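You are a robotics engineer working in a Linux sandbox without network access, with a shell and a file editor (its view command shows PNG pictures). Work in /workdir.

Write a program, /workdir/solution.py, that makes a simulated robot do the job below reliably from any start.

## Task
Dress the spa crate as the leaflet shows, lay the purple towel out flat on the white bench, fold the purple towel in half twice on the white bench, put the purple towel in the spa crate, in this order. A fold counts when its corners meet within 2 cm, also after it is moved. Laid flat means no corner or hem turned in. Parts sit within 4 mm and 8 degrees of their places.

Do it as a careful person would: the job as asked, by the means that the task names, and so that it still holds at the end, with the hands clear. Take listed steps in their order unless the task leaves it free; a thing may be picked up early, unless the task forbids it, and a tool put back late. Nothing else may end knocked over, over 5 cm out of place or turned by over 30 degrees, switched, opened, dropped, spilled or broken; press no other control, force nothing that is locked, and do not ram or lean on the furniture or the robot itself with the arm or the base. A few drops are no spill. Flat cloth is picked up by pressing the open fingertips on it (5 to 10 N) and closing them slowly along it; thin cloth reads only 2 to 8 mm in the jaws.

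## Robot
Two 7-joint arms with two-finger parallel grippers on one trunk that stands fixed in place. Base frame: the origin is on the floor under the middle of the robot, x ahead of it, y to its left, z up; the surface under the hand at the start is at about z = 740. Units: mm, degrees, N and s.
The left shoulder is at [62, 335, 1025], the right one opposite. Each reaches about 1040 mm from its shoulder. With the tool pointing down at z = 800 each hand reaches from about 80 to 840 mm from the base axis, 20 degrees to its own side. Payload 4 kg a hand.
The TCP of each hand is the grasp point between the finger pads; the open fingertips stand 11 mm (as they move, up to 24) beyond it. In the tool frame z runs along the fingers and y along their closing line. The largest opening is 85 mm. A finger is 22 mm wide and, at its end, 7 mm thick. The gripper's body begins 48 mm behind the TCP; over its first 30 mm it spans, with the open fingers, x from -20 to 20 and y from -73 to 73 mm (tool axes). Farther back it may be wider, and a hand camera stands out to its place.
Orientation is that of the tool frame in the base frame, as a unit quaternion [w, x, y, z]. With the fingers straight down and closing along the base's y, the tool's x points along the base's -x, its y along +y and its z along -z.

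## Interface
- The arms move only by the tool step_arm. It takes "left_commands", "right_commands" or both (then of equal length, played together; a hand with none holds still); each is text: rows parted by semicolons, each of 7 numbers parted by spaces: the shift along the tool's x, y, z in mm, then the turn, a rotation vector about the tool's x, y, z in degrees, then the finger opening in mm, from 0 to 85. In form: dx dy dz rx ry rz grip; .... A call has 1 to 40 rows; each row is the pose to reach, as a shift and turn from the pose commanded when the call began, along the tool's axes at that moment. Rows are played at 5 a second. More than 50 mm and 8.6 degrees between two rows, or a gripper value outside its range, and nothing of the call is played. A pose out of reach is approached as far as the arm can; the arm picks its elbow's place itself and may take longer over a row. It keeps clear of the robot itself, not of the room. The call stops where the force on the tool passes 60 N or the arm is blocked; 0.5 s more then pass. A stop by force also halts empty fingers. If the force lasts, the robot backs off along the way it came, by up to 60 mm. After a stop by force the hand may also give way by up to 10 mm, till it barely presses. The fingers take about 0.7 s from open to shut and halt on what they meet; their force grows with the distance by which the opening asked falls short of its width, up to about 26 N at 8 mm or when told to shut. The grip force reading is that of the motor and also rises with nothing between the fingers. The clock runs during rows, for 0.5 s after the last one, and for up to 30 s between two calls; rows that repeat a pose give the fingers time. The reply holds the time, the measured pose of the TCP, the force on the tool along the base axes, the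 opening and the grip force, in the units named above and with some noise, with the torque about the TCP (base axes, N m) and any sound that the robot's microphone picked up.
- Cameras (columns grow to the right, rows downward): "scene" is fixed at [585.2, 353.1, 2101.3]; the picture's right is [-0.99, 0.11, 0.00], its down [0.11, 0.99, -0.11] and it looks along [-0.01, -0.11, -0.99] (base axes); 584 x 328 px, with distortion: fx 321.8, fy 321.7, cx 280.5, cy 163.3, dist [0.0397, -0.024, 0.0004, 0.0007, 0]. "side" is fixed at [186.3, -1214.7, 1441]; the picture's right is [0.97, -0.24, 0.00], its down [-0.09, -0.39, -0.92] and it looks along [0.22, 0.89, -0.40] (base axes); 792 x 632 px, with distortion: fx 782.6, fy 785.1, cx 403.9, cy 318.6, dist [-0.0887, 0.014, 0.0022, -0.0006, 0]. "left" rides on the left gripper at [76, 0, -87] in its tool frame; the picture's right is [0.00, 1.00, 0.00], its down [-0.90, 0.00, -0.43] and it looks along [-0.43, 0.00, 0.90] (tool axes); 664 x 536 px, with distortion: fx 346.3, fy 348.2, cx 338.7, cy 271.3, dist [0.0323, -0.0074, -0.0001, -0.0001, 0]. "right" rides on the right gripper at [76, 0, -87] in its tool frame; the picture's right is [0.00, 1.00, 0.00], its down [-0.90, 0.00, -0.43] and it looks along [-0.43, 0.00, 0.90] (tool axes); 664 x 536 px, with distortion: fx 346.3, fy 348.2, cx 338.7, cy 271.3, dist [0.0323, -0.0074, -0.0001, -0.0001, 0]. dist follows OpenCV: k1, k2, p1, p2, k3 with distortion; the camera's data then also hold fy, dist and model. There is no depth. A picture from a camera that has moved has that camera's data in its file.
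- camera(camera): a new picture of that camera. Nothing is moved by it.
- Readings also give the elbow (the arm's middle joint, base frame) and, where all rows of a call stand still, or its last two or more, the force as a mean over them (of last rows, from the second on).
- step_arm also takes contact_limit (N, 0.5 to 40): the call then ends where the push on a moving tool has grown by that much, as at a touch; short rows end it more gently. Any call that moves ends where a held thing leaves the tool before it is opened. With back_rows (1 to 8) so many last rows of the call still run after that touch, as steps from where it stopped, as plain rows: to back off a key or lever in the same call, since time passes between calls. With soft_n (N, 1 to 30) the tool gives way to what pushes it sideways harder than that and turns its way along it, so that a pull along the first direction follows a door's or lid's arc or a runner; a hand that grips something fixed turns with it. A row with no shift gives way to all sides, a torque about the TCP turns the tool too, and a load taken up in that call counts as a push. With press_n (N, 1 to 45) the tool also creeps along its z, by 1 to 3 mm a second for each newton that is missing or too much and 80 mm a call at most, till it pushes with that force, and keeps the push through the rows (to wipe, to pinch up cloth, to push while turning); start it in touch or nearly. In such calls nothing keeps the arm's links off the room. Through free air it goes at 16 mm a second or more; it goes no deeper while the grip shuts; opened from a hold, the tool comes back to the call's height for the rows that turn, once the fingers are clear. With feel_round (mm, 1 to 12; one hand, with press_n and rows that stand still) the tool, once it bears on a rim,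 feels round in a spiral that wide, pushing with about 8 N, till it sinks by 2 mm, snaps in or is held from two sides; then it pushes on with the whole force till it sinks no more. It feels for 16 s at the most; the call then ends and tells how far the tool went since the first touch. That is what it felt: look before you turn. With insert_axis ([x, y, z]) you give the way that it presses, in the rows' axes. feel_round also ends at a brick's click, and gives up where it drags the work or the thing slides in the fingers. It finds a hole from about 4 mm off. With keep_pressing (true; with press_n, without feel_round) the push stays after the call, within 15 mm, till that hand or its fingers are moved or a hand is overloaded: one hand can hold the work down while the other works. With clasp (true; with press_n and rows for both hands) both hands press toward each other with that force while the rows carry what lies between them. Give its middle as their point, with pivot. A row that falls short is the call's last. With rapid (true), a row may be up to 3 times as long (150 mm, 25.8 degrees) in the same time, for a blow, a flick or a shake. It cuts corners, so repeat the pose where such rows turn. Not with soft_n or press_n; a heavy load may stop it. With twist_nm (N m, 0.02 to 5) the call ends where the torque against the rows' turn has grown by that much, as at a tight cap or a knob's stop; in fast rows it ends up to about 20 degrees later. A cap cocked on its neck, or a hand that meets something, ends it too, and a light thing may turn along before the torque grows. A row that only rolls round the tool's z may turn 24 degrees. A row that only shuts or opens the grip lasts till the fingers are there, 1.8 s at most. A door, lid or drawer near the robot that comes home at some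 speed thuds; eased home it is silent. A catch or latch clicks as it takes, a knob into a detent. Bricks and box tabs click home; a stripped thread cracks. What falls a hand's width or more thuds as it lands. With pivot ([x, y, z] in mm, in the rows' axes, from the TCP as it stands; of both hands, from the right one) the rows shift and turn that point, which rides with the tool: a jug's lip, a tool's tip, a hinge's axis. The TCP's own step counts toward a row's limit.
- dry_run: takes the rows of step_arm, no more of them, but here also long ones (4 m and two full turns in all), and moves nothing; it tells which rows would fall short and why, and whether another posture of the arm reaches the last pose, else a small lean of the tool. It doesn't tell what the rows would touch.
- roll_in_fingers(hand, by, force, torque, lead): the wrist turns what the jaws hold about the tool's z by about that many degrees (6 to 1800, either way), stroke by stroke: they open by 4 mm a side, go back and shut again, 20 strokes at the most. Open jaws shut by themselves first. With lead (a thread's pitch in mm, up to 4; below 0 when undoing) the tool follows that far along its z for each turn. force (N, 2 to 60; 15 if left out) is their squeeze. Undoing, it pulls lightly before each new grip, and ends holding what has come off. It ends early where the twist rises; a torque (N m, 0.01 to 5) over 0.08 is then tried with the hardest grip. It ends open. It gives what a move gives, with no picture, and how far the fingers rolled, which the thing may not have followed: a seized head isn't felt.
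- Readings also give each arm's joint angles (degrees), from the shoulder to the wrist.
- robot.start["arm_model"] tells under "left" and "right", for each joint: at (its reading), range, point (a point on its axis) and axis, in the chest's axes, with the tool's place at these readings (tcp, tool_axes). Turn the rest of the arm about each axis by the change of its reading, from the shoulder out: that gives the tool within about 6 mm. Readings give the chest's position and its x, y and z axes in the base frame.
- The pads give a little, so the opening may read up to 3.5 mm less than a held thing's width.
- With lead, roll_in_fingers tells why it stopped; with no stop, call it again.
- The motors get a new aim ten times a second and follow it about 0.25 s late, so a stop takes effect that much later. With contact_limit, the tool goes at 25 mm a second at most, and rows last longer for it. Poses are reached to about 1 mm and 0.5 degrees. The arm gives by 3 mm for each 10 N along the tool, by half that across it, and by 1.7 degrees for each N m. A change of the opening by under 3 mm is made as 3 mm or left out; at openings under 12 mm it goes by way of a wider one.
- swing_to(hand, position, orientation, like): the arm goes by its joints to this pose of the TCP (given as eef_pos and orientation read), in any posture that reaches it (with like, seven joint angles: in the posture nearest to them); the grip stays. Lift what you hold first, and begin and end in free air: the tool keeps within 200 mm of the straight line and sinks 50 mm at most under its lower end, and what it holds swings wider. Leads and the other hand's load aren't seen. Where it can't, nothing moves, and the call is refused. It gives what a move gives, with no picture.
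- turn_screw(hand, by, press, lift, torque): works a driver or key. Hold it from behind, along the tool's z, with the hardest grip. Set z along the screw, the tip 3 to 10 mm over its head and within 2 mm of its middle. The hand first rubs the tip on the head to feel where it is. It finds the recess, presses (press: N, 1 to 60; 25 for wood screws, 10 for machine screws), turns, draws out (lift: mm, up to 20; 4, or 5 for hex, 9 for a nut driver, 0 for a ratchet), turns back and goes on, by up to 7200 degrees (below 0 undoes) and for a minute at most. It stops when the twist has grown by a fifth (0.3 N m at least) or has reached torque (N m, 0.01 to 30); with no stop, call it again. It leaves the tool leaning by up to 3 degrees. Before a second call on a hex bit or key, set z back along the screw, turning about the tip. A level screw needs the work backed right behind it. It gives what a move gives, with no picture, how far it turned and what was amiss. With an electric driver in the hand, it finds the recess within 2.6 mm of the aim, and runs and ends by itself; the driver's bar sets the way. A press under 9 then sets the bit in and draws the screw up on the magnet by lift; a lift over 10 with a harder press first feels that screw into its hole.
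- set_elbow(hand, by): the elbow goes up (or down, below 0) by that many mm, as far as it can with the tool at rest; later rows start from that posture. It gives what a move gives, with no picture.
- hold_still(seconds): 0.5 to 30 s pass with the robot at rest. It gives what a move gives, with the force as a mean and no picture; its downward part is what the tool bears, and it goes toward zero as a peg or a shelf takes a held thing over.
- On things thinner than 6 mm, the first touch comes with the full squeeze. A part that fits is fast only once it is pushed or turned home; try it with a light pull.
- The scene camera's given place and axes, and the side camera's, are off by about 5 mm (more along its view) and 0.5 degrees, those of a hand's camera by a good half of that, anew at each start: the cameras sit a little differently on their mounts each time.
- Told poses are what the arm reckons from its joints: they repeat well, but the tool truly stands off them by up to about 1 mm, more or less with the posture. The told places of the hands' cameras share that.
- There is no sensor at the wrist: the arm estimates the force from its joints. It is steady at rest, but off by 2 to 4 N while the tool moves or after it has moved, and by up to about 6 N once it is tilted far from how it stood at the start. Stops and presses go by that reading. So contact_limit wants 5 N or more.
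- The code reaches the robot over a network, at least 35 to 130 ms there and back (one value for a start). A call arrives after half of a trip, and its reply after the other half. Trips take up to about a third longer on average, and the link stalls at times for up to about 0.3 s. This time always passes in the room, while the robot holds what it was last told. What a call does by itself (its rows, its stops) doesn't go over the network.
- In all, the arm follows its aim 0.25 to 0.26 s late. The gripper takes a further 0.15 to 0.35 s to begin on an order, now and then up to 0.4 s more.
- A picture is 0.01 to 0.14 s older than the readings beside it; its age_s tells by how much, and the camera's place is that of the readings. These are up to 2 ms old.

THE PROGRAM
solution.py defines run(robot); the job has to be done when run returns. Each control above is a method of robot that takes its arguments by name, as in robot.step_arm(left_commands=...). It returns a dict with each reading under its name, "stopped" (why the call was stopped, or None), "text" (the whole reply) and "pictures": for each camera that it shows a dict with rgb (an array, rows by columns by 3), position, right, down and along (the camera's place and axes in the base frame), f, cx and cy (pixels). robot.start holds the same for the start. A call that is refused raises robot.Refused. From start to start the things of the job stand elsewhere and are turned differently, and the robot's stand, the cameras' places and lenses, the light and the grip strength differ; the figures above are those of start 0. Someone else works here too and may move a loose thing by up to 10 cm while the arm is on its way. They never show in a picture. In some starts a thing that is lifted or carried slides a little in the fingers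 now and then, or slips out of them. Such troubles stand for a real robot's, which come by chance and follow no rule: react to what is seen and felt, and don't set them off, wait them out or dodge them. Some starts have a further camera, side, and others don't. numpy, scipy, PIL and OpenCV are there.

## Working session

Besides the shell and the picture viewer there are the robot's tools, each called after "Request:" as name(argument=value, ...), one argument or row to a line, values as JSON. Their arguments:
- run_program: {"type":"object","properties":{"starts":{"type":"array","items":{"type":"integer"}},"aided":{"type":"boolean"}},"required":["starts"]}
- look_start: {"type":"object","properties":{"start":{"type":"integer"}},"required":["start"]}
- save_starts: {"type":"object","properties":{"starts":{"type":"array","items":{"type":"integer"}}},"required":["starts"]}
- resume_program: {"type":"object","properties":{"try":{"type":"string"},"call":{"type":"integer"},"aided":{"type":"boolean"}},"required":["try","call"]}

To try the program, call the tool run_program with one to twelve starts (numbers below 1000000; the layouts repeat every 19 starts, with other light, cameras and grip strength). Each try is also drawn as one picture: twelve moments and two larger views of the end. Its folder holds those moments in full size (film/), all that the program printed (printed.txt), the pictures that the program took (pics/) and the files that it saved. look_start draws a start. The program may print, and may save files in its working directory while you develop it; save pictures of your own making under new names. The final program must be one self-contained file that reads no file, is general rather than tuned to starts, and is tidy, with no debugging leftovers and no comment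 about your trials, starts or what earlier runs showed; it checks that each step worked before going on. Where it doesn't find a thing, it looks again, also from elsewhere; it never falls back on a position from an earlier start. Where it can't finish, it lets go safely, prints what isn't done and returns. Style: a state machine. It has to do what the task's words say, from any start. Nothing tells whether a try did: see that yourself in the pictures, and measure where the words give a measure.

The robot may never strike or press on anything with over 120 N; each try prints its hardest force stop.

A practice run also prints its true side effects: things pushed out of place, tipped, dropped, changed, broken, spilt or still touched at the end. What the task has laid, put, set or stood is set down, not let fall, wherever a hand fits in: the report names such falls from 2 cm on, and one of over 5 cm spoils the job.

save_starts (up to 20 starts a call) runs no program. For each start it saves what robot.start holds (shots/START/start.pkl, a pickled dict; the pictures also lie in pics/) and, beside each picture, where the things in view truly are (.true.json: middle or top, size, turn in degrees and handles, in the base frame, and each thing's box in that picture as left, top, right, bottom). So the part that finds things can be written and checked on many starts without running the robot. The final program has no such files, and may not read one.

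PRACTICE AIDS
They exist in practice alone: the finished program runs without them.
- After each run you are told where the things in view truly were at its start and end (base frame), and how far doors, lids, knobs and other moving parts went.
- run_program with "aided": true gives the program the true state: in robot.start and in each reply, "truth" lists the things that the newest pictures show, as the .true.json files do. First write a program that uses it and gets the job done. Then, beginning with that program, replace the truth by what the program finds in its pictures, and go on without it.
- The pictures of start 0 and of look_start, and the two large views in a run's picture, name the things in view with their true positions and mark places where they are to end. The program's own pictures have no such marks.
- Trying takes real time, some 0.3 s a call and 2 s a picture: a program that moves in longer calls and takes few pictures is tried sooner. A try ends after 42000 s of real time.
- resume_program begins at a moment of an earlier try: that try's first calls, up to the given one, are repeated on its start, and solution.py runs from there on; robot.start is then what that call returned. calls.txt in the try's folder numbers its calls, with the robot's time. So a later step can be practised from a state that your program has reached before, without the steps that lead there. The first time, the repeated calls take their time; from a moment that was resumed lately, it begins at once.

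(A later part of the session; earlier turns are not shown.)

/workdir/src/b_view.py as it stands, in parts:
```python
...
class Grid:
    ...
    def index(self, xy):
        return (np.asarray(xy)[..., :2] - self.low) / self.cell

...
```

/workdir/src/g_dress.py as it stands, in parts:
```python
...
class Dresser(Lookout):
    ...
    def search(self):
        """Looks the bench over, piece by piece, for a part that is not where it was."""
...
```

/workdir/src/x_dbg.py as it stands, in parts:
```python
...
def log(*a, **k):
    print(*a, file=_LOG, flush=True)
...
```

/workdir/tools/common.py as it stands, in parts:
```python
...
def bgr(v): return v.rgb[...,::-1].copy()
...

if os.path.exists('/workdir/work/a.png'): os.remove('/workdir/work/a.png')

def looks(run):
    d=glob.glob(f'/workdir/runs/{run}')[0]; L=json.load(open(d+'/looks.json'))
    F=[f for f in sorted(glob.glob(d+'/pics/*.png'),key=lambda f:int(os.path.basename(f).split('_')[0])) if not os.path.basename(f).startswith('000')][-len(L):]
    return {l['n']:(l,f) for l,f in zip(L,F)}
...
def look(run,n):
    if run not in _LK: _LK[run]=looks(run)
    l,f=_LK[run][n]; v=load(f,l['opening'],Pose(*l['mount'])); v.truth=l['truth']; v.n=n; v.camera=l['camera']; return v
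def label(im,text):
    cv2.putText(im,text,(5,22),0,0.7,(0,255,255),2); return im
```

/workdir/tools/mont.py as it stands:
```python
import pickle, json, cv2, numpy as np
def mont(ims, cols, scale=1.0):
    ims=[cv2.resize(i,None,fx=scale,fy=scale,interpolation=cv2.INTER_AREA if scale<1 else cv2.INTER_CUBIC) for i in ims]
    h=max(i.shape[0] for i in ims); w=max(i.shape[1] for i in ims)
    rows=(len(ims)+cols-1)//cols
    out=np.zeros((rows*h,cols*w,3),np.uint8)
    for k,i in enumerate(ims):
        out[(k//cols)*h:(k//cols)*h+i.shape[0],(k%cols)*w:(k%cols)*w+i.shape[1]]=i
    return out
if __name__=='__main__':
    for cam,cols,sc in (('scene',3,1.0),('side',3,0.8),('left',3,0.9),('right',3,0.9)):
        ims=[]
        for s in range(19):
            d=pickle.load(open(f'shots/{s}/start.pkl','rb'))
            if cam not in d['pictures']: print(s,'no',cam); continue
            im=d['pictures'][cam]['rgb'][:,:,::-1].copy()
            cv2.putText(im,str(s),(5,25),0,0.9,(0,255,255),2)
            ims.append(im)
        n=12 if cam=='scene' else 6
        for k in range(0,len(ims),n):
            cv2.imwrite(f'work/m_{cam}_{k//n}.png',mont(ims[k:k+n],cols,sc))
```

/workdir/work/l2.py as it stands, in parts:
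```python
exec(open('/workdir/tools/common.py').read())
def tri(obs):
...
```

Request:
run_program(
  starts=[1,4,3,5,6,8,9,11,12,14,17,18],
  aided=true,
)

```text
start 1: the program ran to its end; ended at 568 s after 277 calls; force stops 0; side effects: none; picture: runs/023_start1/film.png
truly, at the start (base frame, mm): spa crate middle [498.0, 94.0, 758.0], turned 95.0 degrees; citrus lotion bottle middle [818.0, -87.0, 795.0], turned 10.0 degrees; bath salts jar middle [661.0, -314.0, 774.0], turned -65.0 degrees; guest soap middle [423.0, -134.0, 779.0], turned 36.0 degrees; red votive candle middle [723.0, -12.0, 765.0], turned 146.0 degrees; yellow clip bow middle [450.0, -218.0, 761.0], turned -7.0 degrees; purple towel middle [600.0, 444.0, 760.0], its own corners [[485.0, 409.0, 745.0], [581.0, 363.0, 746.0], [748.0, 367.0, 748.0], [516.0, 456.0, 783.0]], 28% lying open; white bench top [588.0, 190.0, 740.0], turned -90.0 degrees; spa crate top [496.0, 124.0, 745.0], turned 95.0 degrees; tulle frill middle [339.0, -638.0, 971.0]; tulle frill middle [337.0, -670.0, 975.0]; lilac gift bag back handle middle [545.0, -727.0, 1002.0], turned -91.0 degrees; lilac gift bag front handle middle [510.0, -736.0, 997.0], turned -89.0 degrees; fern gift bag back handle middle [317.0, -650.0, 1009.0], turned -90.0 degrees; peony gift bag back handle middle [472.0, -755.0, 1022.0], turned -92.0 degrees; bottle cap middle [442.0, -730.0, 914.0], turned -80.0 degrees
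truly, at the end (base frame, mm): spa crate middle [498.0, 94.0, 758.0], turned 95.0 degrees; citrus lotion bottle middle [818.0, -87.0, 795.0], turned 10.0 degrees; bath salts jar middle [661.0, -314.0, 774.0], turned -65.0 degrees; guest soap middle [423.0, -134.0, 779.0], turned 36.0 degrees; red votive candle middle [723.0, -12.0, 765.0], turned 146.0 degrees; yellow clip bow middle [450.0, -218.0, 761.0], turned -7.0 degrees; purple towel middle [496.0, 118.0, 758.0], its own corners [[412.0, 187.0, 784.0], [403.0, 177.0, 757.0], [404.0, 174.0, 751.0], [411.0, 175.0, 748.0]], 26% lying open; white bench top [588.0, 190.0, 740.0], turned -90.0 degrees; spa crate top [496.0, 124.0, 745.0], turned 95.0 degrees; tulle frill middle [339.0, -638.0, 971.0]; fern gift bag back handle middle [317.0, -650.0, 1009.0], turned -90.0 degrees; fern gift bag front handle middle [271.0, -655.0, 1003.0], turned -88.0 degrees; bottle cap middle [294.0, -616.0, 914.0], turned -83.0 degrees; tulle frill middle [337.0, -670.0, 975.0]; fern gift bow middle [253.0, -659.0, 986.0], turned -88.0 degrees; spa goods board middle [553.0, -172.0, 753.0], turned -94.0 degrees

start 4: the program ran to its end; ended at 675 s after 355 calls; force stops 0; side effects: none; picture: runs/023_start4/film.png
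truly, at the start (base frame, mm): spa crate middle [501.0, 67.0, 758.0], turned -89.0 degrees; citrus lotion bottle middle [596.0, -131.0, 803.0], turned 123.0 degrees; bath salts jar middle [412.0, -246.0, 774.0], turned 99.0 degrees; guest soap middle [803.0, -233.0, 774.0], turned -106.0 degrees; red votive candle middle [790.0, -160.0, 760.0], turned 89.0 degrees; yellow clip bow middle [766.0, -312.0, 753.0], turned 151.0 degrees; purple towel middle [608.0, 366.0, 762.0], its own corners [[510.0, 312.0, 746.0], [622.0, 290.0, 743.0], [737.0, 286.0, 746.0], [544.0, 382.0, 783.0]], 27% lying open; white bench top [588.0, 190.0, 740.0], turned -90.0 degrees; spa crate top [501.0, 37.0, 745.0], turned -89.0 degrees; tulle frill middle [339.0, -638.0, 971.0]; lilac gift bag back handle middle [545.0, -727.0, 1002.0], turned -91.0 degrees; fern gift bag back handle middle [317.0, -650.0, 1009.0], turned -90.0 degrees; tulle frill middle [337.0, -670.0, 975.0]; lilac gift bag front handle middle [510.0, -736.0, 997.0], turned -89.0 degrees; peony gift bag back handle middle [472.0, -755.0, 1022.0], turned -92.0 degrees; lilac gift bow middle [492.0, -754.0, 1000.0], turned -89.0 degrees
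truly, at the end (base frame, mm): spa crate middle [501.0, 67.0, 758.0], turned -89.0 degrees; citrus lotion bottle middle [596.0, -131.0, 803.0], turned 123.0 degrees; bath salts jar middle [412.0, -246.0, 774.0], turned 99.0 degrees; guest soap middle [803.0, -233.0, 774.0], turned -106.0 degrees; red votive candle middle [790.0, -160.0, 760.0], turned 89.0 degrees; yellow clip bow middle [766.0, -312.0, 753.0], turned 151.0 degrees; purple towel middle [500.0, 26.0, 758.0], its own corners [[599.0, -22.0, 776.0], [587.0, -16.0, 761.0], [609.0, -21.0, 756.0], [600.0, -25.0, 748.0]], 26% lying open; white bench top [588.0, 190.0, 740.0], turned -90.0 degrees; spa crate top [501.0, 37.0, 745.0], turned -89.0 degrees; spa goods board middle [638.0, -187.0, 753.0], turned -91.0 degrees; tulle frill middle [339.0, -638.0, 971.0]; fern gift bag back handle middle [317.0, -650.0, 1009.0], turned -90.0 degrees; fern gift bag front handle middle [271.0, -655.0, 1003.0], turned -88.0 degrees; bottle cap middle [294.0, -616.0, 914.0], turned -83.0 degrees; tulle frill middle [337.0, -670.0, 975.0]; fern gift bow middle [253.0, -659.0, 986.0], turned -88.0 degrees

start 3: the program ran to its end; ended at 672 s after 366 calls; force stops 0; side effects: none; picture: runs/023_start3/film.png
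truly, at the start (base frame, mm): spa crate middle [651.0, 79.0, 758.0], turned 90.0 degrees; citrus lotion bottle middle [755.0, -160.0, 795.0], turned 143.0 degrees; bath salts jar middle [494.0, -299.0, 763.0], turned 7.0 degrees; guest soap middle [390.0, 45.0, 774.0], turned -88.0 degrees; red votive candle middle [713.0, -283.0, 765.0], turned 96.0 degrees; yellow clip bow middle [446.0, -121.0, 761.0], turned -153.0 degrees; purple towel middle [633.0, 405.0, 759.0], its own corners [[519.0, 386.0, 745.0], [604.0, 336.0, 744.0], [734.0, 266.0, 743.0], [549.0, 428.0, 800.0]], 29% lying open; white bench top [588.0, 190.0, 740.0], turned -90.0 degrees; spa crate top [651.0, 109.0, 745.0], turned 90.0 degrees; spa goods board middle [492.0, -172.0, 753.0], turned -80.0 degrees
truly, at the end (base frame, mm): spa crate middle [651.0, 79.0, 758.0], turned 90.0 degrees; citrus lotion bottle middle [755.0, -160.0, 795.0], turned 143.0 degrees; bath salts jar middle [494.0, -299.0, 763.0], turned 7.0 degrees; guest soap middle [390.0, 45.0, 774.0], turned -88.0 degrees; red votive candle middle [713.0, -283.0, 765.0], turned 96.0 degrees; yellow clip bow middle [446.0, -121.0, 761.0], turned -153.0 degrees; purple towel middle [661.0, 121.0, 761.0], its own corners [[568.0, 178.0, 771.0], [559.0, 162.0, 753.0], [569.0, 165.0, 749.0], [564.0, 153.0, 748.0]], 25% lying open; white bench top [588.0, 190.0, 740.0], turned -90.0 degrees; spa crate top [651.0, 109.0, 745.0], turned 90.0 degrees; tulle frill middle [339.0, -638.0, 971.0]; fern gift bag back handle middle [317.0, -650.0, 1009.0], turned -90.0 degrees; fern gift bag front handle middle [271.0, -655.0, 1003.0], turned -88.0 degrees; bottle cap middle [294.0, -616.0, 914.0], turned -83.0 degrees; tulle frill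 middle [338.0, -669.0, 975.0]; fern gift bow middle [253.0, -659.0, 986.0], turned -88.0 degrees; spa crate leaflet middle [902.0, 210.0, 873.0], turned -90.0 degrees

start 5: the program ran to its end; ended at 689 s after 338 calls; force stops 0; side effects: none; picture: runs/023_start5/film.png
truly, at the start (base frame, mm): spa crate middle [538.0, 99.0, 758.0], turned -170.0 degrees; citrus lotion bottle middle [817.0, -119.0, 795.0], turned -86.0 degrees; bath salts jar middle [507.0, -303.0, 774.0], turned -117.0 degrees; guest soap middle [748.0, -211.0, 753.0], turned 119.0 degrees; red votive candle middle [599.0, -242.0, 773.0], turned 50.0 degrees; yellow clip bow middle [410.0, -170.0, 753.0], turned -28.0 degrees; purple towel middle [524.0, 422.0, 761.0], its own corners [[434.0, 364.0, 745.0], [543.0, 347.0, 746.0], [653.0, 344.0, 746.0], [454.0, 388.0, 809.0]], 27% lying open; white bench top [588.0, 190.0, 740.0], turned -90.0 degrees; spa crate top [508.0, 94.0, 745.0], turned -170.0 degrees; spa goods board middle [574.0, -174.0, 753.0], turned -90.0 degrees; spa crate leaflet middle [842.0, 230.0, 873.0], turned -88.0 degrees
truly, at the end (base frame, mm): spa crate middle [538.0, 99.0, 758.0], turned -170.0 degrees; citrus lotion bottle middle [817.0, -119.0, 795.0], turned -86.0 degrees; bath salts jar middle [507.0, -303.0, 774.0], turned -117.0 degrees; guest soap middle [748.0, -211.0, 753.0], turned 119.0 degrees; red votive candle middle [599.0, -242.0, 773.0], turned 50.0 degrees; yellow clip bow middle [410.0, -170.0, 753.0], turned -28.0 degrees; purple towel middle [499.0, 98.0, 757.0], its own corners [[462.0, -25.0, 758.0], [473.0, -7.0, 770.0], [473.0, -6.0, 748.0], [469.0, -16.0, 752.0]], 28% lying open; white bench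 top [588.0, 190.0, 740.0], turned -90.0 degrees; spa crate top [508.0, 94.0, 745.0], turned -170.0 degrees; spa goods board middle [574.0, -174.0, 753.0], turned -90.0 degrees; tulle frill middle [339.0, -638.0, 971.0]; fern gift bag back handle middle [317.0, -650.0, 1009.0], turned -90.0 degrees; fern gift bag front handle middle [271.0, -655.0, 1003.0], turned -88.0 degrees; bottle cap middle [294.0, -616.0, 914.0], turned -83.0 degrees; tulle frill middle [338.0, -669.0, 975.0]; fern gift bow middle [253.0, -659.0, 986.0], turned -88.0 degrees

start 6: the program ran to its end; ended at 683 s after 362 calls; force stops 0; side effects: none; picture: runs/023_start6/film.png
truly, at the start (base frame, mm): spa crate middle [567.0, 72.0, 758.0], turned 86.0 degrees; citrus lotion bottle middle [577.0, -231.0, 803.0], turned 145.0 degrees; bath salts jar middle [707.0, -215.0, 782.0], turned -74.0 degrees; guest soap middle [717.0, -339.0, 774.0], turned 52.0 degrees; red votive candle middle [496.0, -279.0, 765.0], turned -77.0 degrees; yellow clip bow middle [828.0, -115.0, 753.0], turned 54.0 degrees; purple towel middle [601.0, 453.0, 761.0], its own corners [[499.0, 402.0, 745.0], [607.0, 373.0, 747.0], [726.0, 360.0, 747.0], [523.0, 429.0, 789.0]], 28% lying open; white bench top [588.0, 190.0, 740.0], turned -90.0 degrees; spa crate top [570.0, 102.0, 745.0], turned 86.0 degrees; tulle frill middle [339.0, -638.0, 971.0]; tulle frill middle [338.0, -669.0, 975.0]; fern gift bag back handle middle [317.0, -650.0, 1009.0], turned -90.0 degrees; lilac gift bag back handle middle [545.0, -727.0, 1002.0], turned -91.0 degrees; peony gift bag back handle middle [472.0, -755.0, 1022.0], turned -92.0 degrees; lilac gift bag front handle middle [510.0, -736.0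, 997.0], turned -89.0 degrees; lilac gift bow middle [492.0, -754.0, 1000.0], turned -89.0 degrees
truly, at the end (base frame, mm): spa crate middle [567.0, 72.0, 758.0], turned 86.0 degrees; citrus lotion bottle middle [577.0, -231.0, 803.0], turned 145.0 degrees; bath salts jar middle [707.0, -215.0, 782.0], turned -74.0 degrees; guest soap middle [717.0, -339.0, 774.0], turned 52.0 degrees; red votive candle middle [496.0, -279.0, 765.0], turned -77.0 degrees; yellow clip bow middle [828.0, -115.0, 753.0], turned 54.0 degrees; purple towel middle [566.0, 103.0, 757.0], its own corners [[472.0, 173.0, 758.0], [449.0, 130.0, 748.0], [484.0, 181.0, 750.0], [473.0, 161.0, 748.0]], 27% lying open; white bench top [588.0, 190.0, 740.0], turned -90.0 degrees; spa crate top [570.0, 102.0, 745.0], turned 86.0 degrees; tulle frill middle [339.0, -638.0, 971.0]; fern gift bag back handle middle [317.0, -650.0, 1009.0], turned -90.0 degrees; fern gift bag front handle middle [271.0, -655.0, 1003.0], turned -88.0 degrees; bottle cap middle [294.0, -616.0, 914.0], turned -83.0 degrees; tulle frill middle [338.0, -669.0, 975.0]; fern gift bow middle [253.0, -659.0, 986.0], turned -88.0 degrees; lilac gift bag back handle middle [545.0, -727.0, 1002.0], turned -91.0 degrees

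start 8: the program ran to its end; ended at 147 s after 52 calls; force stops 0; side effects: guest towel is still touched; picture: runs/023_start8/film.png
truly, at the start (base frame, mm): spa crate middle [499.0, 97.0, 758.0], turned -168.0 degrees; citrus lotion bottle middle [772.0, -220.0, 795.0], turned -117.0 degrees; bath salts jar middle [371.0, -160.0, 774.0], turned -128.0 degrees; guest soap middle [643.0, -95.0, 774.0], turned -12.0 degrees; red votive candle middle [587.0, -321.0, 760.0], turned -7.0 degrees; yellow clip bow middle [669.0, -173.0, 761.0], turned 85.0 degrees; purple towel middle [621.0, 445.0, 760.0], its own corners [[511.0, 452.0, 743.0], [581.0, 376.0, 747.0], [682.0, 303.0, 743.0], [550.0, 483.0, 803.0]], 26% lying open; white bench top [588.0, 190.0, 740.0], turned -90.0 degrees; spa crate top [469.0, 91.0, 745.0], turned -168.0 degrees; tulle frill middle [339.0, -638.0, 971.0]; lilac gift bag back handle middle [545.0, -727.0, 1002.0], turned -91.0 degrees; lilac gift bag front handle middle [510.0, -736.0, 997.0], turned -89.0 degrees; tulle frill middle [337.0, -670.0, 975.0]; fern gift bag back handle middle [317.0, -650.0, 1009.0], turned -90.0 degrees; peony gift bag back handle middle [472.0, -755.0, 1022.0], turned -92.0 degrees; lilac gift bow middle [492.0, -754.0, 1000.0], turned -89.0 degrees
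truly, at the end (base frame, mm): spa crate middle [499.0, 97.0, 758.0], turned -168.0 degrees; citrus lotion bottle middle [772.0, -220.0, 795.0], turned -117.0 degrees; bath salts jar middle [371.0, -160.0, 774.0], turned -128.0 degrees; guest soap middle [643.0, -95.0, 774.0], turned -12.0 degrees; red votive candle middle [587.0, -321.0, 760.0], turned -7.0 degrees; yellow clip bow middle [669.0, -173.0, 761.0], turned 85.0 degrees; purple towel middle [380.0, 487.0, 757.0], its own corners [[296.0, 249.0, 755.0], [404.0, 355.0, 743.0], [363.0, 719.0, 749.0], [561.0, 571.0, 746.0]], 50% lying open; white bench top [588.0, 190.0, 740.0], turned -90.0 degrees; spa crate top [469.0, 91.0, 745.0], turned -168.0 degrees

start 9: the program ran to its end; ended at 660 s after 358 calls; force stops 0; side effects: none; picture: runs/023_start9/film.png
truly, at the start (base frame, mm): spa crate middle [583.0, 104.0, 758.0], turned -162.0 degrees; citrus lotion bottle middle [582.0, -335.0, 795.0], turned 45.0 degrees; bath salts jar middle [307.0, -133.0, 774.0], turned 136.0 degrees; guest soap middle [487.0, -143.0, 782.0], turned 59.0 degrees; red votive candle middle [796.0, -135.0, 765.0], turned 148.0 degrees; yellow clip bow middle [658.0, -160.0, 761.0], turned -77.0 degrees; purple towel middle [612.0, 439.0, 762.0], its own corners [[518.0, 379.0, 745.0], [625.0, 362.0, 745.0], [746.0, 364.0, 743.0], [544.0, 397.0, 800.0]], 26% lying open; white bench top [588.0, 190.0, 740.0], turned -90.0 degrees; spa crate top [554.0, 95.0, 745.0], turned -162.0 degrees; spa goods board middle [588.0, -163.0, 753.0], turned -91.0 degrees
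truly, at the end (base frame, mm): spa crate middle [583.0, 104.0, 758.0], turned -162.0 degrees; citrus lotion bottle middle [582.0, -335.0, 795.0], turned 45.0 degrees; bath salts jar middle [307.0, -133.0, 774.0], turned 136.0 degrees; guest soap middle [487.0, -143.0, 782.0], turned 59.0 degrees; red votive candle middle [796.0, -135.0, 765.0], turned 148.0 degrees; yellow clip bow middle [658.0, -160.0, 761.0], turned -77.0 degrees; purple towel middle [546.0, 97.0, 759.0], its own corners [[524.0, -13.0, 773.0], [525.0, -11.0, 762.0], [498.0, 2.0, 756.0], [525.0, -16.0, 750.0]], 26% lying open; white bench top [588.0, 190.0, 740.0], turned -90.0 degrees; spa crate top [554.0, 95.0, 745.0], turned -162.0 degrees; spa goods board middle [588.0, -163.0, 753.0], turned -91.0 degrees; tulle frill middle [339.0, -638.0, 971.0]; fern gift bag back handle middle [317.0, -650.0, 1009.0], turned -90.0 degrees; fern gift bag front handle middle [271.0, -655.0, 1003.0], turned -88.0 degrees; tulle frill middle [337.0, -670.0, 975.0]; fern gift bow middle [253.0, -659.0, 986.0], turned -88.0 degrees; lilac gift bag back handle middle [545.0, -727.0, 1002.0], turned -91.0 degrees

start 11: the program ran to its end; ended at 652 s after 312 calls; force stops 0; side effects: none; picture: runs/023_start11/film.png
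truly, at the start (base frame, mm): spa crate middle [596.0, 105.0, 758.0], turned -180.0 degrees; citrus lotion bottle middle [809.0, -254.0, 795.0], turned -109.0 degrees; bath salts jar middle [656.0, -223.0, 782.0], turned -93.0 degrees; guest soap middle [506.0, -350.0, 774.0], turned 148.0 degrees; red votive candle middle [557.0, -243.0, 773.0], turned -154.0 degrees; yellow clip bow middle [588.0, -139.0, 761.0], turned -178.0 degrees; purple towel middle [640.0, 449.0, 762.0], its own corners [[521.0, 425.0, 746.0], [608.0, 371.0, 747.0], [755.0, 327.0, 747.0], [558.0, 469.0, 798.0]], 26% lying open; white bench top [588.0, 190.0, 740.0], turned -90.0 degrees; spa crate top [566.0, 105.0, 745.0], turned -180.0 degrees; spa goods board middle [578.0, -179.0, 753.0], turned -93.0 degrees; spa crate leaflet middle [876.0, 78.0, 873.0], turned -97.0 degrees
truly, at the end (base frame, mm): spa crate middle [596.0, 105.0, 758.0], turned -180.0 degrees; citrus lotion bottle middle [809.0, -254.0, 795.0], turned -109.0 degrees; bath salts jar middle [656.0, -223.0, 782.0], turned -93.0 degrees; guest soap middle [506.0, -350.0, 774.0], turned 148.0 degrees; red votive candle middle [557.0, -243.0, 773.0], turned -154.0 degrees; yellow clip bow middle [588.0, -139.0, 761.0], turned -178.0 degrees; purple towel middle [562.0, 107.0, 761.0], its own corners [[496.0, 17.0, 779.0], [502.0, 23.0, 758.0], [516.0, 11.0, 759.0], [490.0, 26.0, 748.0]], 24% lying open; white bench top [588.0, 190.0, 740.0], turned -90.0 degrees; spa crate top [566.0, 105.0, 745.0], turned -180.0 degrees; spa goods board middle [578.0, -179.0, 753.0], turned -93.0 degrees; tulle frill middle [339.0, -638.0, 971.0]; fern gift bag back handle middle [317.0, -650.0, 1009.0], turned -90.0 degrees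; fern gift bag front handle middle [271.0, -655.0, 1003.0], turned -88.0 degrees; tulle frill middle [338.0, -669.0, 975.0]; fern gift bow middle [253.0, -659.0, 986.0], turned -88.0 degrees; lilac gift bag back handle middle [545.0, -727.0, 1002.0], turned -91.0 degrees

start 12: the program ran to its end; ended at 692 s after 360 calls; force stops 0; side effects: none; picture: runs/023_start12/film.png
truly, at the start (base frame, mm): spa crate middle [474.0, 116.0, 758.0], turned 59.0 degrees; citrus lotion bottle middle [769.0, -174.0, 795.0], turned 90.0 degrees; bath salts jar middle [677.0, -153.0, 763.0], turned 117.0 degrees; guest soap middle [593.0, -124.0, 782.0], turned 52.0 degrees; red votive candle middle [479.0, -295.0, 769.0], turned -53.0 degrees; yellow clip bow middle [382.0, -235.0, 758.0], turned 96.0 degrees; purple towel middle [629.0, 426.0, 762.0], its own corners [[527.0, 391.0, 743.0], [626.0, 349.0, 743.0], [750.0, 329.0, 748.0], [553.0, 424.0, 796.0]], 27% lying open; white bench top [588.0, 190.0, 740.0], turned -90.0 degrees; spa crate top [490.0, 142.0, 745.0], turned 59.0 degrees; tulle frill middle [339.0, -638.0, 971.0]; lilac gift bag back handle middle [545.0, -727.0, 1002.0], turned -91.0 degrees; tulle frill middle [337.0, -670.0, 975.0]; lilac gift bag front handle middle [510.0, -736.0, 997.0], turned -89.0 degrees; fern gift bag back handle middle [317.0, -650.0, 1009.0], turned -90.0 degrees; peony gift bag back handle middle [472.0, -755.0, 1022.0], turned -92.0 degrees; lilac gift bow middle [492.0, -754.0, 1000.0], turned -89.0 degrees
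truly, at the end (base frame, mm): spa crate middle [474.0, 116.0, 758.0], turned 59.0 degrees; citrus lotion bottle middle [769.0, -174.0, 795.0], turned 90.0 degrees; bath salts jar middle [677.0, -153.0, 763.0], turned 117.0 degrees; guest soap middle [593.0, -124.0, 782.0], turned 52.0 degrees; red votive candle middle [479.0, -295.0, 769.0], turned -53.0 degrees; yellow clip bow middle [382.0, -235.0, 758.0], turned 96.0 degrees; purple towel middle [503.0, 145.0, 759.0], its own corners [[451.0, 239.0, 780.0], [436.0, 230.0, 757.0], [473.0, 220.0, 754.0], [447.0, 249.0, 748.0]], 26% lying open; white bench top [588.0, 190.0, 740.0], turned -90.0 degrees; spa crate top [490.0, 142.0, 745.0], turned 59.0 degrees; tulle frill middle [339.0, -638.0, 971.0]; fern gift bag back handle middle [317.0, -650.0, 1009.0], turned -90.0 degrees; fern gift bag front handle middle [271.0, -655.0, 1003.0], turned -88.0 degrees; bottle cap middle [294.0, -616.0, 914.0], turned -83.0 degrees; tulle frill middle [337.0, -670.0, 975.0]; fern gift bow middle [253.0, -659.0, 986.0], turned -88.0 degrees; spa crate leaflet middle [860.0, 229.0, 873.0], turned -85.0 degrees

start 14: the program ran to its end; ended at 589 s after 293 calls; force stops 0; side effects: none; picture: runs/023_start14/film.png
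truly, at the start (base frame, mm): spa crate middle [576.0, 109.0, 758.0], turned -113.0 degrees; citrus lotion bottle middle [344.0, -47.0, 795.0], turned 90.0 degrees; bath salts jar middle [626.0, -197.0, 782.0], turned -70.0 degrees; guest soap middle [528.0, -132.0, 782.0], turned 77.0 degrees; red votive candle middle [829.0, -180.0, 765.0], turned -45.0 degrees; yellow clip bow middle [418.0, -224.0, 753.0], turned 14.0 degrees; purple towel middle [558.0, 421.0, 761.0], its own corners [[448.0, 383.0, 745.0], [545.0, 341.0, 745.0], [692.0, 325.0, 743.0], [469.0, 436.0, 799.0]], 27% lying open; white bench top [588.0, 190.0, 740.0], turned -90.0 degrees; spa crate top [564.0, 81.0, 745.0], turned -113.0 degrees; spa goods board middle [583.0, -180.0, 753.0], turned -90.0 degrees
truly, at the end (base frame, mm): spa crate middle [576.0, 109.0, 758.0], turned -113.0 degrees; citrus lotion bottle middle [344.0, -47.0, 795.0], turned 90.0 degrees; bath salts jar middle [626.0, -197.0, 782.0], turned -70.0 degrees; guest soap middle [528.0, -132.0, 782.0], turned 77.0 degrees; red votive candle middle [829.0, -180.0, 765.0], turned -45.0 degrees; yellow clip bow middle [418.0, -224.0, 753.0], turned 14.0 degrees; purple towel middle [541.0, 93.0, 764.0], its own corners [[571.0, 15.0, 767.0], [613.0, -15.0, 748.0], [604.0, 5.0, 762.0], [462.0, 51.0, 748.0]], 25% lying open; white bench top [588.0, 190.0, 740.0], turned -90.0 degrees; spa crate top [564.0, 81.0, 745.0], turned -113.0 degrees; spa goods board middle [583.0, -180.0, 753.0], turned -90.0 degrees; tulle frill middle [339.0, -638.0, 971.0]; fern gift bag back handle middle [317.0, -650.0, 1009.0], turned -90.0 degrees; fern gift bag front handle middle [271.0, -655.0, 1003.0], turned -88.0 degrees; bottle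 cap middle [294.0, -616.0, 914.0], turned -83.0 degrees; tulle frill middle [338.0, -669.0, 975.0]; spa crate leaflet middle [880.0, 131.0, 873.0], turned -95.0 degrees

start 17: the program ran to its end; ended at 563 s after 286 calls; force stops 0; side effects: none; picture: runs/023_start17/film.png
truly, at the start (base frame, mm): spa crate middle [592.0, 72.0, 758.0], turned 89.0 degrees; citrus lotion bottle middle [807.0, -184.0, 795.0], turned 47.0 degrees; bath salts jar middle [726.0, -138.0, 774.0], turned -45.0 degrees; guest soap middle [579.0, -128.0, 782.0], turned 123.0 degrees; red votive candle middle [706.0, -337.0, 765.0], turned 149.0 degrees; yellow clip bow middle [377.0, -81.0, 758.0], turned 6.0 degrees; purple towel middle [591.0, 449.0, 761.0], its own corners [[490.0, 392.0, 745.0], [599.0, 368.0, 745.0], [707.0, 364.0, 747.0], [517.0, 434.0, 781.0]], 28% lying open; white bench top [588.0, 190.0, 740.0], turned -90.0 degrees; spa crate top [593.0, 102.0, 745.0], turned 89.0 degrees; spa goods board middle [498.0, -165.0, 753.0], turned -98.0 degrees
truly, at the end (base frame, mm): spa crate middle [592.0, 72.0, 758.0], turned 89.0 degrees; citrus lotion bottle middle [807.0, -184.0, 795.0], turned 47.0 degrees; bath salts jar middle [726.0, -138.0, 774.0], turned -45.0 degrees; guest soap middle [579.0, -128.0, 782.0], turned 123.0 degrees; red votive candle middle [706.0, -337.0, 765.0], turned 149.0 degrees; yellow clip bow middle [377.0, -81.0, 758.0], turned 6.0 degrees; purple towel middle [600.0, 113.0, 757.0], its own corners [[507.0, 175.0, 764.0], [487.0, 156.0, 758.0], [496.0, 153.0, 753.0], [499.0, 169.0, 748.0]], 27% lying open; white bench top [588.0, 190.0, 740.0], turned -90.0 degrees; spa crate top [593.0, 102.0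, 745.0], turned 89.0 degrees; tulle frill middle [339.0, -638.0, 971.0]; fern gift bag back handle middle [317.0, -650.0, 1009.0], turned -90.0 degrees; fern gift bag front handle middle [271.0, -655.0, 1003.0], turned -88.0 degrees; tulle frill middle [338.0, -669.0, 975.0]; fern gift bow middle [253.0, -659.0, 986.0], turned -88.0 degrees; lilac gift bag back handle middle [545.0, -727.0, 1002.0], turned -91.0 degrees; lilac gift bag front handle middle [510.0, -736.0, 997.0], turned -89.0 degrees

start 18: the program ran to its end; ended at 596 s after 292 calls; force stops 0; side effects: none; picture: runs/023_start18/film.png
truly, at the start (base frame, mm): spa crate middle [646.0, 136.0, 758.0], turned 0.0 degrees; citrus lotion bottle middle [642.0, -56.0, 760.0], turned 116.0 degrees; bath salts jar middle [809.0, -111.0, 774.0], turned 173.0 degrees; guest soap middle [548.0, -180.0, 782.0], turned 20.0 degrees; red votive candle middle [705.0, -73.0, 765.0], turned -69.0 degrees; yellow clip bow middle [350.0, -134.0, 758.0], turned -124.0 degrees; purple towel middle [592.0, 451.0, 761.0], its own corners [[486.0, 412.0, 745.0], [587.0, 375.0, 744.0], [684.0, 346.0, 746.0], [519.0, 468.0, 790.0]], 26% lying open; white bench top [588.0, 190.0, 740.0], turned -90.0 degrees; spa crate top [676.0, 136.0, 745.0], turned 0.0 degrees; spa goods board middle [477.0, -121.0, 753.0], turned -83.0 degrees
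truly, at the end (base frame, mm): spa crate middle [646.0, 136.0, 758.0], turned 0.0 degrees; citrus lotion bottle middle [642.0, -56.0, 760.0], turned 116.0 degrees; bath salts jar middle [809.0, -111.0, 774.0], turned 173.0 degrees; guest soap middle [548.0, -180.0, 782.0], turned 20.0 degrees; red votive candle middle [705.0, -73.0, 765.0], turned -69.0 degrees; yellow clip bow middle [350.0, -134.0, 758.0], turned -124.0 degrees; purple towel middle [688.0, 136.0, 759.0], its own corners [[733.0, 245.0, 748.0], [722.0, 240.0, 754.0], [727.0, 246.0, 767.0], [727.0, 241.0, 776.0]], 25% lying open; white bench top [588.0, 190.0, 740.0], turned -90.0 degrees; spa crate top [676.0, 136.0, 745.0], turned 0.0 degrees; spa crate leaflet middle [902.0, 210.0, 873.0], turned -90.0 degrees; tulle frill middle [339.0, -638.0, 971.0]; fern gift bag back handle middle [317.0, -650.0, 1009.0], turned -90.0 degrees; fern gift bag front handle middle [271.0, -655.0, 1003.0], turned -88.0 degrees; bottle cap middle [294.0, -616.0, 914.0], turned -83.0 degrees; tulle frill middle [337.0, -670.0, 975.0]; fern gift bow middle [253.0, -659.0, 986.0], turned -88.0 degrees
```

```bash
cd /workdir; tail -8 runs/023_start8/log.txt | cut -c1-200; cat > work/s1.py <<'E'
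import re,sys,glob,numpy as np
# per fold-1 / adjust: top corner relative to the tip at each stage
for s in sys.argv[2:]:
    prev='';st={};tag=''
    for l in open('/workdir/runs/%s_start%s/log.txt'%(sys.argv[1],s)):
        l=l.strip(); m=re.match(r'(\w+) #\d+ t=',l)
        if m: prev=m.group(1); st={}; tag='F1'
        if l.startswith('ADJ1'): tag='A'+l[7:].replace(' high ','h')
        if l.startswith('stage') and prev in('fold_lengthwise',): st[l.split()[1]]=re.findall(r'(\w)#(\d+) o(\S+) f(\S+) (\S+) (\S+)',l)
        m=re.search(r'STRIP far (\S+) near (\S+)',l)
        if m and len(st)==4:
            for k in (0,1): print(s,st['held'][k][0],'#'+st['goal'][k][1],'o'+st['goal'][k][2],*[st[n][k][4] for n in('held','goal','open')],'f'+st['goal'][k][3],'bot',st['goal'][k][5],'=>',m.group(1+k))
            st={}
E
python3 work/s1.py 023 1 4 3 5 6 9 11 12 14 17 18 | sed 's/-0\b/0/g'
```

```text
           ~~~~~~~~~~~~^^
Refused: row 1 steps farther than a row can; nothing moved

END t=147 T 296,249,14 404,355,3 363,719,9 561,571,6 open 0.50 top 79 gaps 
1 l #90 o4.5 (-2,22,1) (-2,21,-1) (4,23,15) f2 bot (37,12,-2) => -4,+12
1 r #91 o3.5 (0,-3,22) (1,-9,20) (-4,-10,4) f1 bot (14,-34,-9) => +8,-19
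4 l #88 o4.0 (0,20,12) (1,17,16) (25,13,18) f5 bot (46,9,-7) => +2,+9
4 r #89 o4.0 (0,-4,6) (-1,-8,3) (18,-13,-5) f5 bot (16,-40,-11) => +30,-27
4 l #188 o3.3 (-2,31,8) (7,30,11) (-9,33,0) f1 bot (42,12,-4) => -24,+25
4 r #189 o4.0 (0,-16,15) (0,-20,11) (-18,-7,22) f4 bot (22,-39,-10) => +29,-30
3 l #102 o4.8 (0,17,17) (2,16,18) (-7,16,1) f2 bot (35,10,-5) => -18,+8
3 r #103 o3.5 (0,-16,12) (0,-19,3) (6,-8,24) f2 bot (25,-33,-10) => +17,-25
3 l #202 o4.5 (-2,23,-2) (-2,22,-2) (-22,21,1) f5 bot (37,18,-7) => -3,+4
3 r #203 o4.8 (0,-13,25) (2,-22,18) (-1,-20,3) f2 bot (28,-34,-2) => -5,-14
5 l #102 o4.3 (-2,20,0) (-3,21,0) (-24,22,-1) f2 bot (36,14,-1) => -2,+9
5 r #103 o3.6 (-1,-11,16) (-1,-17,10) (14,-17,-12) f1 bot (32,-34,-12) => +4,-17
5 l #227 o4.1 (1,12,28) (3,13,28) (9,14,0) f3 bot (27,18,-5) => +3,+2
5 r #228 o4.1 (-2,-17,-3) (-2,-14,-10) (16,-10,1) f-1 bot (29,-28,-14) => +12,-16
6 l #103 o4.0 (-1,19,13) (2,19,15) (-8,16,-2) f-1 bot (29,12,-6) => -11,+5
6 r #104 o2.6 (-1,-13,4) (-1,-13,-4) (-26,-14,-7) f3 bot (21,-38,-11) => -5,-13
6 l #199 o4.0 (-2,22,0) (-1,21,2) (-23,20,3) f1 bot (36,17,-5) => -4,+4
6 r #200 o4.0 (0,-6,23) (1,-16,18) (-11,-8,9) f2 bot (18,-32,-9) => +5,-15
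9 l #87 o3.2 (0,18,16) (2,17,16) (-8,18,-1) f5 bot (29,14,-1) => -11,+4
9 r #88 o3.2 (0,-14,20) (1,-23,11) (-5,-19,-6) f2 bot (31,-32,-11) => -10,-11
9 l #190 o4.0 (-2,17,0) (-1,17,1) (6,17,10) f6 bot (32,17,4) => -2,0
9 r #191 o3.2 (0,-12,27) (2,-24,17) (8,-22,-8) f1 bot (33,-33,-12) => -2,-10
11 l #145 o4.4 (0,20,17) (0,20,17) (10,18,2) f4 bot (27,14,-8) => +12,+3
11 r #146 o3.6 (-1,-21,16) (-1,-26,7) (-6,-22,-5) f3 bot (23,-21,-13) => -2,-2
12 l #89 o3.6 (0,21,13) (1,21,13) (22,12,20) f8 bot (32,13,-5) => +13,-4
12 r #90 o4.0 (-1,-20,18) (-1,-25,5) (-7,-21,-5) f0 bot (26,-31,-13) => -10,-7
12 l #191 o4.0 (-1,19,6) (-1,19,5) (11,20,1) f2 bot (33,16,-3) => 0,+5
12 r #192 o3.3 (-1,-19,19) (-1,-25,11) (-4,-23,-8) f4 bot (32,-33,-14) => -9,-10
14 l #124 o3.7 (1,20,16) (2,20,18) (17,14,-4) f6 bot (34,14,-8) => +5,+2
14 r #125 o2.8 (0,-20,17) (0,-25,5) (-7,-20,-8) f2 bot (23,-26,-12) => -3,-6
17 l #122 o2.9 (-1,20,19) (1,16,23) (-6,20,-3) f4 bot (32,13,-8) => -13,+6
17 r #123 o4.3 (-1,-16,10) (-1,-18,3) (7,-15,8) f4 bot (29,-35,-11) => +4,-17
18 l #129 o3.8 (0,20,3) (0,20,5) (-23,20,2) f1 bot (22,17,-5) => +6,+6
18 r #130 o4.5 (1,-9,19) (0,-16,13) (22,-13,-4) f2 bot (31,-27,-2) => +12,-14
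```

```bash
cd /workdir; cat > work/s2.py <<'E'
import re,sys
for s in sys.argv[2:]:
    out='== %s'%s; prev=''
    for l in open('/workdir/runs/%s_start%s/log.txt'%(sys.argv[1],s)):
        l=l.strip(); m=re.match(r'(\w+) #\d+ t=',l)
        if m:
            prev=m.group(1)
            if prev in('unfold1',): out+=' U'
            if prev=='hang': out+=' H'
            if prev=='spread': out+=' S'
        if l.startswith('ADJ'): out+=' |A%s z%s h%s'%tuple(l.split()[i].replace('ADJ','') for i in (0,2,4))
        if l.startswith('pinch') and prev in('adjust1','adjust2','unfold1','fold_across','stow'): out+=' '+l[l.rindex('['):].replace(' ','')
        if l.startswith('LOST'): out+=' LOST'
        m=re.search(r'STRIP far (\S+) near (\S+)',l)
        if m: out+=' (%s %s)'%m.groups()
        m=re.search(r'PACK (\d+) +(.*) z',l)
        if m: out+=('\n   ' if prev=='fold_across' else '')+' %sP%s(%s)'%('stow ' if prev=='stow' else '',*m.groups())
    print(out)
E
python3 work/s2.py 023 1 4 3 5 6 9 11 12 14 17 18
```

```text
== 1 H S (-4,+12 +8,-19) |A1 z8.5 h1 [3.5,3.5] (+5,-0 -10,+7) |A1 z10 h0 [3.2,2.9] (-3,+8 -7,-8) U [4.5,6.1] LOST (+0,+4 -9,+1) [9.1]
    P30(+3,+0 -7,+15 +2,-13) |A2 z12 h1 [10.9] P33(+2,+0 -9,+6 +9,-22) |A2 z14 h0 [10.4] P28(+2,-1 -6,-1 +11,-23) [14.7] stow P15(-1,+7 +2,+8 +12,-1)
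== 4 H S (+2,+9 +30,-27) |A1 z10 h1 [5.3,3.6] (-13,+9 +9,-18) |A1 z7 h0 [4.3,4.0] (-1,+3 -12,-9) U [4.0,4.0] (-24,+25 +29,-30) |A1 z8.5 h1 [4.0,4.0] (-47,+52 +12,-20) |A1 z10 h0 [5.0,4.0] (+1,-7 -17,-9) [6.3]
    P30(+2,-3 -17,-5 -25,-16) |A2 z14 h1 [7.3] P15(+3,-1 -9,-7 -6,-14) |A2 z10 h0 [9.2] P24(+3,-1 -11,-20 -0,-9) [13.5] stow P23(-3,+9 -10,-12 -3,-1)
== 3 H S S (-18,+8 +17,-25) |A1 z7 h1 [3.5,4.8] (-3,+2 -5,-9) |A1 z8.5 h0 [4.0,4.5] (-5,+7 -9,-9) U [4.0,4.8] (-3,+4 -5,-14) |A1 z10 h1 [3.5,4.5] (-6,+5 -7,-13) |A1 z7 h0 [3.5,4.5] (-4,+2 -5,-9) [8.3]
    P22(-3,+1 -11,+18 -7,+6) |A2 z10 h1 [10.4] P25(+8,-24 -2,-6 +7,-12) |A2 z12 h0 [12.5] P23(+15,-17 +7,-5 +16,-13) [14.1] stow P25(+11,-6 +10,+4 +24,-7)
== 5 H S (-2,+9 +4,-17) |A1 z8.5 h0 [4.8,4.3] (+13,+2 -28,-2) |A1 z10 h1 [3.2,4.8] (-11,+10 -8,-11) U [3.6,4.8] S (+3,+2 +12,-16) [11.6]
    P21(-1,+3 -8,+17 -21,+4) |A2 z12 h0 [8.0] P19(-1,+3 +8,+7 +0,-10) |A2 z14 h1 [8.4] P18(-2,+4 +5,+10 -4,-6) [13.2] stow P22(+7,+8 +16,+15 +0,+1)
== 6 H S S (-11,+5 -5,-13) |A1 z10 h0 [3.3,4.0] (-7,+6 -16,-13) |A1 z7 h1 [3.6,4.3] (+11,+11 -11,+6) U [3.6,4.3] (-4,+4 +5,-15) |A1 z8.5 h0 [4.0,4.3] (+15,+1 -12,+4) |A1 z10 h1 [5.0,4.3] (+12,-9 -29,+10) [7.9]
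    P52(+11,-12 -27,+25 +0,+5) |A2 z14 h0 [9.2] P37(+9,-16 -25,-19 +11,-14) |A2 z10 h1 [12.5] P41(+27,-15 -13,-7 +24,-7) [13.9] stow P62(+20,-12 -30,+25 +12,+1)
== 9 H S (-11,+4 -10,-11) |A1 z8.5 h1 [3.2,4.0] (-6,+2 -7,-12) |A1 z10 h0 [3.2,5.2] (-4,+3 -9,-10) U [4.0,4.0] (-2,-0 -2,-10) |A1 z7 h1 [4.4,4.0] (+14,-8 -51,+24) |A1 z8.5 h0 [4.0,4.4] (+8,-8 +6,-13) [8.4]
    P46(+8,-8 -20,+29 -20,+16) |A2 z12 h1 [8.0] P25(+21,-12 +9,-6 +12,-7) |A2 z14 h0 [9.2] P24(+22,-11 -1,-9 +9,-5) [12.4] stow P32(+19,-26 -2,-5 -0,-3)
== 11 H LOST H H S S (+12,+3 -2,-2) |A1 z10 h1 [4.0,4.4] (+18,-4 -19,+1) |A1 z7 h0 [4.0,4.0] (-10,+0 -2,-10) [7.2]
    P46(-2,-3 +12,+41 +17,+30) |A2 z14 h1 [7.2] P44(-14,-39 +2,-12 +4,+2) |A2 z10 h0 [12.3] P46(-19,-42 +1,-15 +4,-5) [15.2] stow P30(-26,+15 -12,+3 -6,+9)
== 12 H S (+13,-4 -10,-7) |A1 z7 h1 [4.3,5.0] (-6,+3 -5,-14) |A1 z8.5 h0 [4.3,4.3] (-8,+6 -7,-14) U [4.3,4.3] (-0,+5 -9,-10) |A1 z10 h1 [4.3,4.0] (-20,+4 -6,-11) |A1 z7 h0 [4.3,13.5] (-11,+9 +3,-3) [7.9]
    P17(-1,+9 -5,+17 -9,+3) |A2 z10 h1 [9.2] P42(-7,-42 -5,-10 +8,-22) |A2 z12 h0 [11.9] P49(-12,-47 -26,+0 -5,-11) [15.5] stow P39(-16,-35 -22,+3 -8,-8)
== 14 H LOST H S S (+5,+2 -3,-6) |A1 z8.5 h0 [7.8,4.7] (+19,-10 -4,-3) |A1 z10 h1 [4.0,3.7] (-21,+3 +6,-12) [8.7]
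    P44(-6,+5 +19,+39 +10,+29) |A2 z12 h0 [9.6] P57(-6,+5 +18,+40 -6,-12) |A2 z14 h1 [8.4] P59(-15,-17 -10,+5 -15,-54) [11.5] stow P165(-25,+147 -11,+164 -18,+113)
== 17 H S S S (-13,+6 +4,-17) |A1 z10 h0 [3.2,3.2] (-6,+1 -3,-9) |A1 z7 h1 [5.0,4.7] (+8,+3 +0,-1) [7.6]
    P18(-2,+2 -7,+17 -6,+6) |A2 z14 h0 [7.6] P17(-2,+2 -5,+2 +5,-12) |A2 z10 h1 [9.7] P22(-10,+4 -6,+12 +7,-6) [13.0] stow P28(-15,+5 -11,+14 +5,-9)
== 18 H LOST H H S (+6,+6 +12,-14) |A1 z7 h0 [4.5,6.7] (-3,+8 +10,-13) |A1 z8.5 h1 [4.5,4.8] (-2,+5 -7,-6) [8.3]
    P16(-1,+5 +5,+16 +5,+4) |A2 z10 h0 [9.9] P25(-22,-11 -16,+9 -13,+8) |A2 z12 h1 [11.5] P22(-10,-19 -8,-5 -7,-2) [15.4] stow P12(-12,-2 -6,+2 -7,-2)
```

```bash
cd /workdir; for s in 1 4 3 5 6 9 11 12 14 17 18; do awk '/^fold_across/{p=1;next} /^[a-z]/{p=0} p&&/stage (held|goal|open|gone)/{print}' runs/023_start$s/log.txt | awk -v s=$s '{if($2=="held")printf "%s %s %s %s %s | ",s,$3,$4,$6,$7; if($2=="goal")printf "%s %s %s L1%s | ",$5,$6,$7,$9; if($2=="open")printf "%s %s | ",$6,$7; if($2=="gone")print $6,$7,$9}'; done | sed 's/-0\b/0/g'; python3 - <<'E'
exec(open('/workdir/tools/common.py').read())
ims=[]
for s,n in ((3,102),(4,88),(12,89),(3,202),(5,102)):
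    L=sorted(looks('023_start%d'%s)); i=L.index(n)
    for m in (L[i-2],n,L[i+2]):
        v=look('023_start%d'%s,m); ims.append(label(bgr(v)[190:480,170:510].copy(),'%d #%d'%(s,m)))
ims=[ims[3*j+k] for k in range(3) for j in range(5)]
cv2.imwrite('work/a.png',mont(ims,5,0.85))
E
```

```text
1 l#191 o9.1 (-26,-43,4) (-22,-52,-3) | f5 (-14,-42,26) (-15,-53,10) L1(47,-52,-10) | (32,-45,-8) (4,-56,4) | (31,-45,-119) (3,-55,-107) (16,-53,-128)
4 l#264 o6.3 (-30,-34,-1) (-23,-21,-25) | f8 (2,-46,6) (-34,-3,16) L1(57,-64,-15) | (16,-46,1) (-69,-6,12) | (19,-45,-113) (8,-37,-103) (23,-62,-128)
3 l#279 o8.3 (-23,-44,6) (-21,-40,-9) | f9 (-7,-48,19) (-25,-37,7) L1(42,-57,-16) | (30,-45,-1) (-42,-43,14) | (29,-45,-117) (17,-50,-109) (12,-58,-130)
5 l#250 o11.6 (-24,-45,34) (-16,-29,-6) | f3 (16,-43,41) (-15,-33,9) L1(35,-54,-13) | (25,-47,-6) (12,-34,5) | (25,-48,-115) (12,-35,-105) (8,-56,-127)
6 l#275 o7.9 (-6,-23,6) (-19,-45,-11) | f9 (-1,-22,9) (-21,-45,5) L1(46,-46,-17) | (28,-18,14) (20,-46,6) | (37,-16,-130) (20,-45,-118) (15,-46,-132)
9 l#270 o8.4 (-27,-35,34) (-7,-39,-2) | f8 (-3,-39,40) (-4,-37,13) L1(34,-56,-12) | (29,-34,-14) (16,-34,7) | (30,-32,-128) (17,-34,-108) (4,-56,-125)
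11 l#224 o7.2 (-21,-44,1) (-31,-35,-8) | f7 (-12,-47,18) (-32,-33,14) L1(15,-38,-17) | (24,-49,-17) (14,-53,-7) | (25,-48,-130) (13,-53,-125) (-16,-36,-131)
12 l#271 o7.9 (-17,-49,6) (-18,-38,-16) | f8 (-5,-41,29) (-22,-38,13) L1(53,-48,-16) | (37,-37,1) (-38,-38,21) | (38,-40,-114) (24,-39,-110) (22,-48,-129)
14 l#202 o8.7 (-31,-46,17) (-14,-41,3) | f9 (-21,-41,25) (-19,-37,5) L1(18,-34,-16) | (26,-54,-17) (18,-44,-5) | (26,-54,-129) (16,-45,-123) (-13,-33,-131)
17 l#200 o7.6 (-30,-41,3) (-37,-27,-1) | f7 (-18,-43,27) (-32,-26,21) L1(43,-57,-16) | (29,-50,-7) (19,-51,3) | (29,-50,-120) (19,-52,-112) (13,-58,-130)
18 l#207 o8.3 (-18,-53,12) (-7,-37,-21) | f11 (-3,-53,24) (-30,-28,8) L1(40,-52,-17) | (31,-56,-5) (-56,-27,3) | (29,-57,-119) (18,-56,-114) (13,-52,-131)
```

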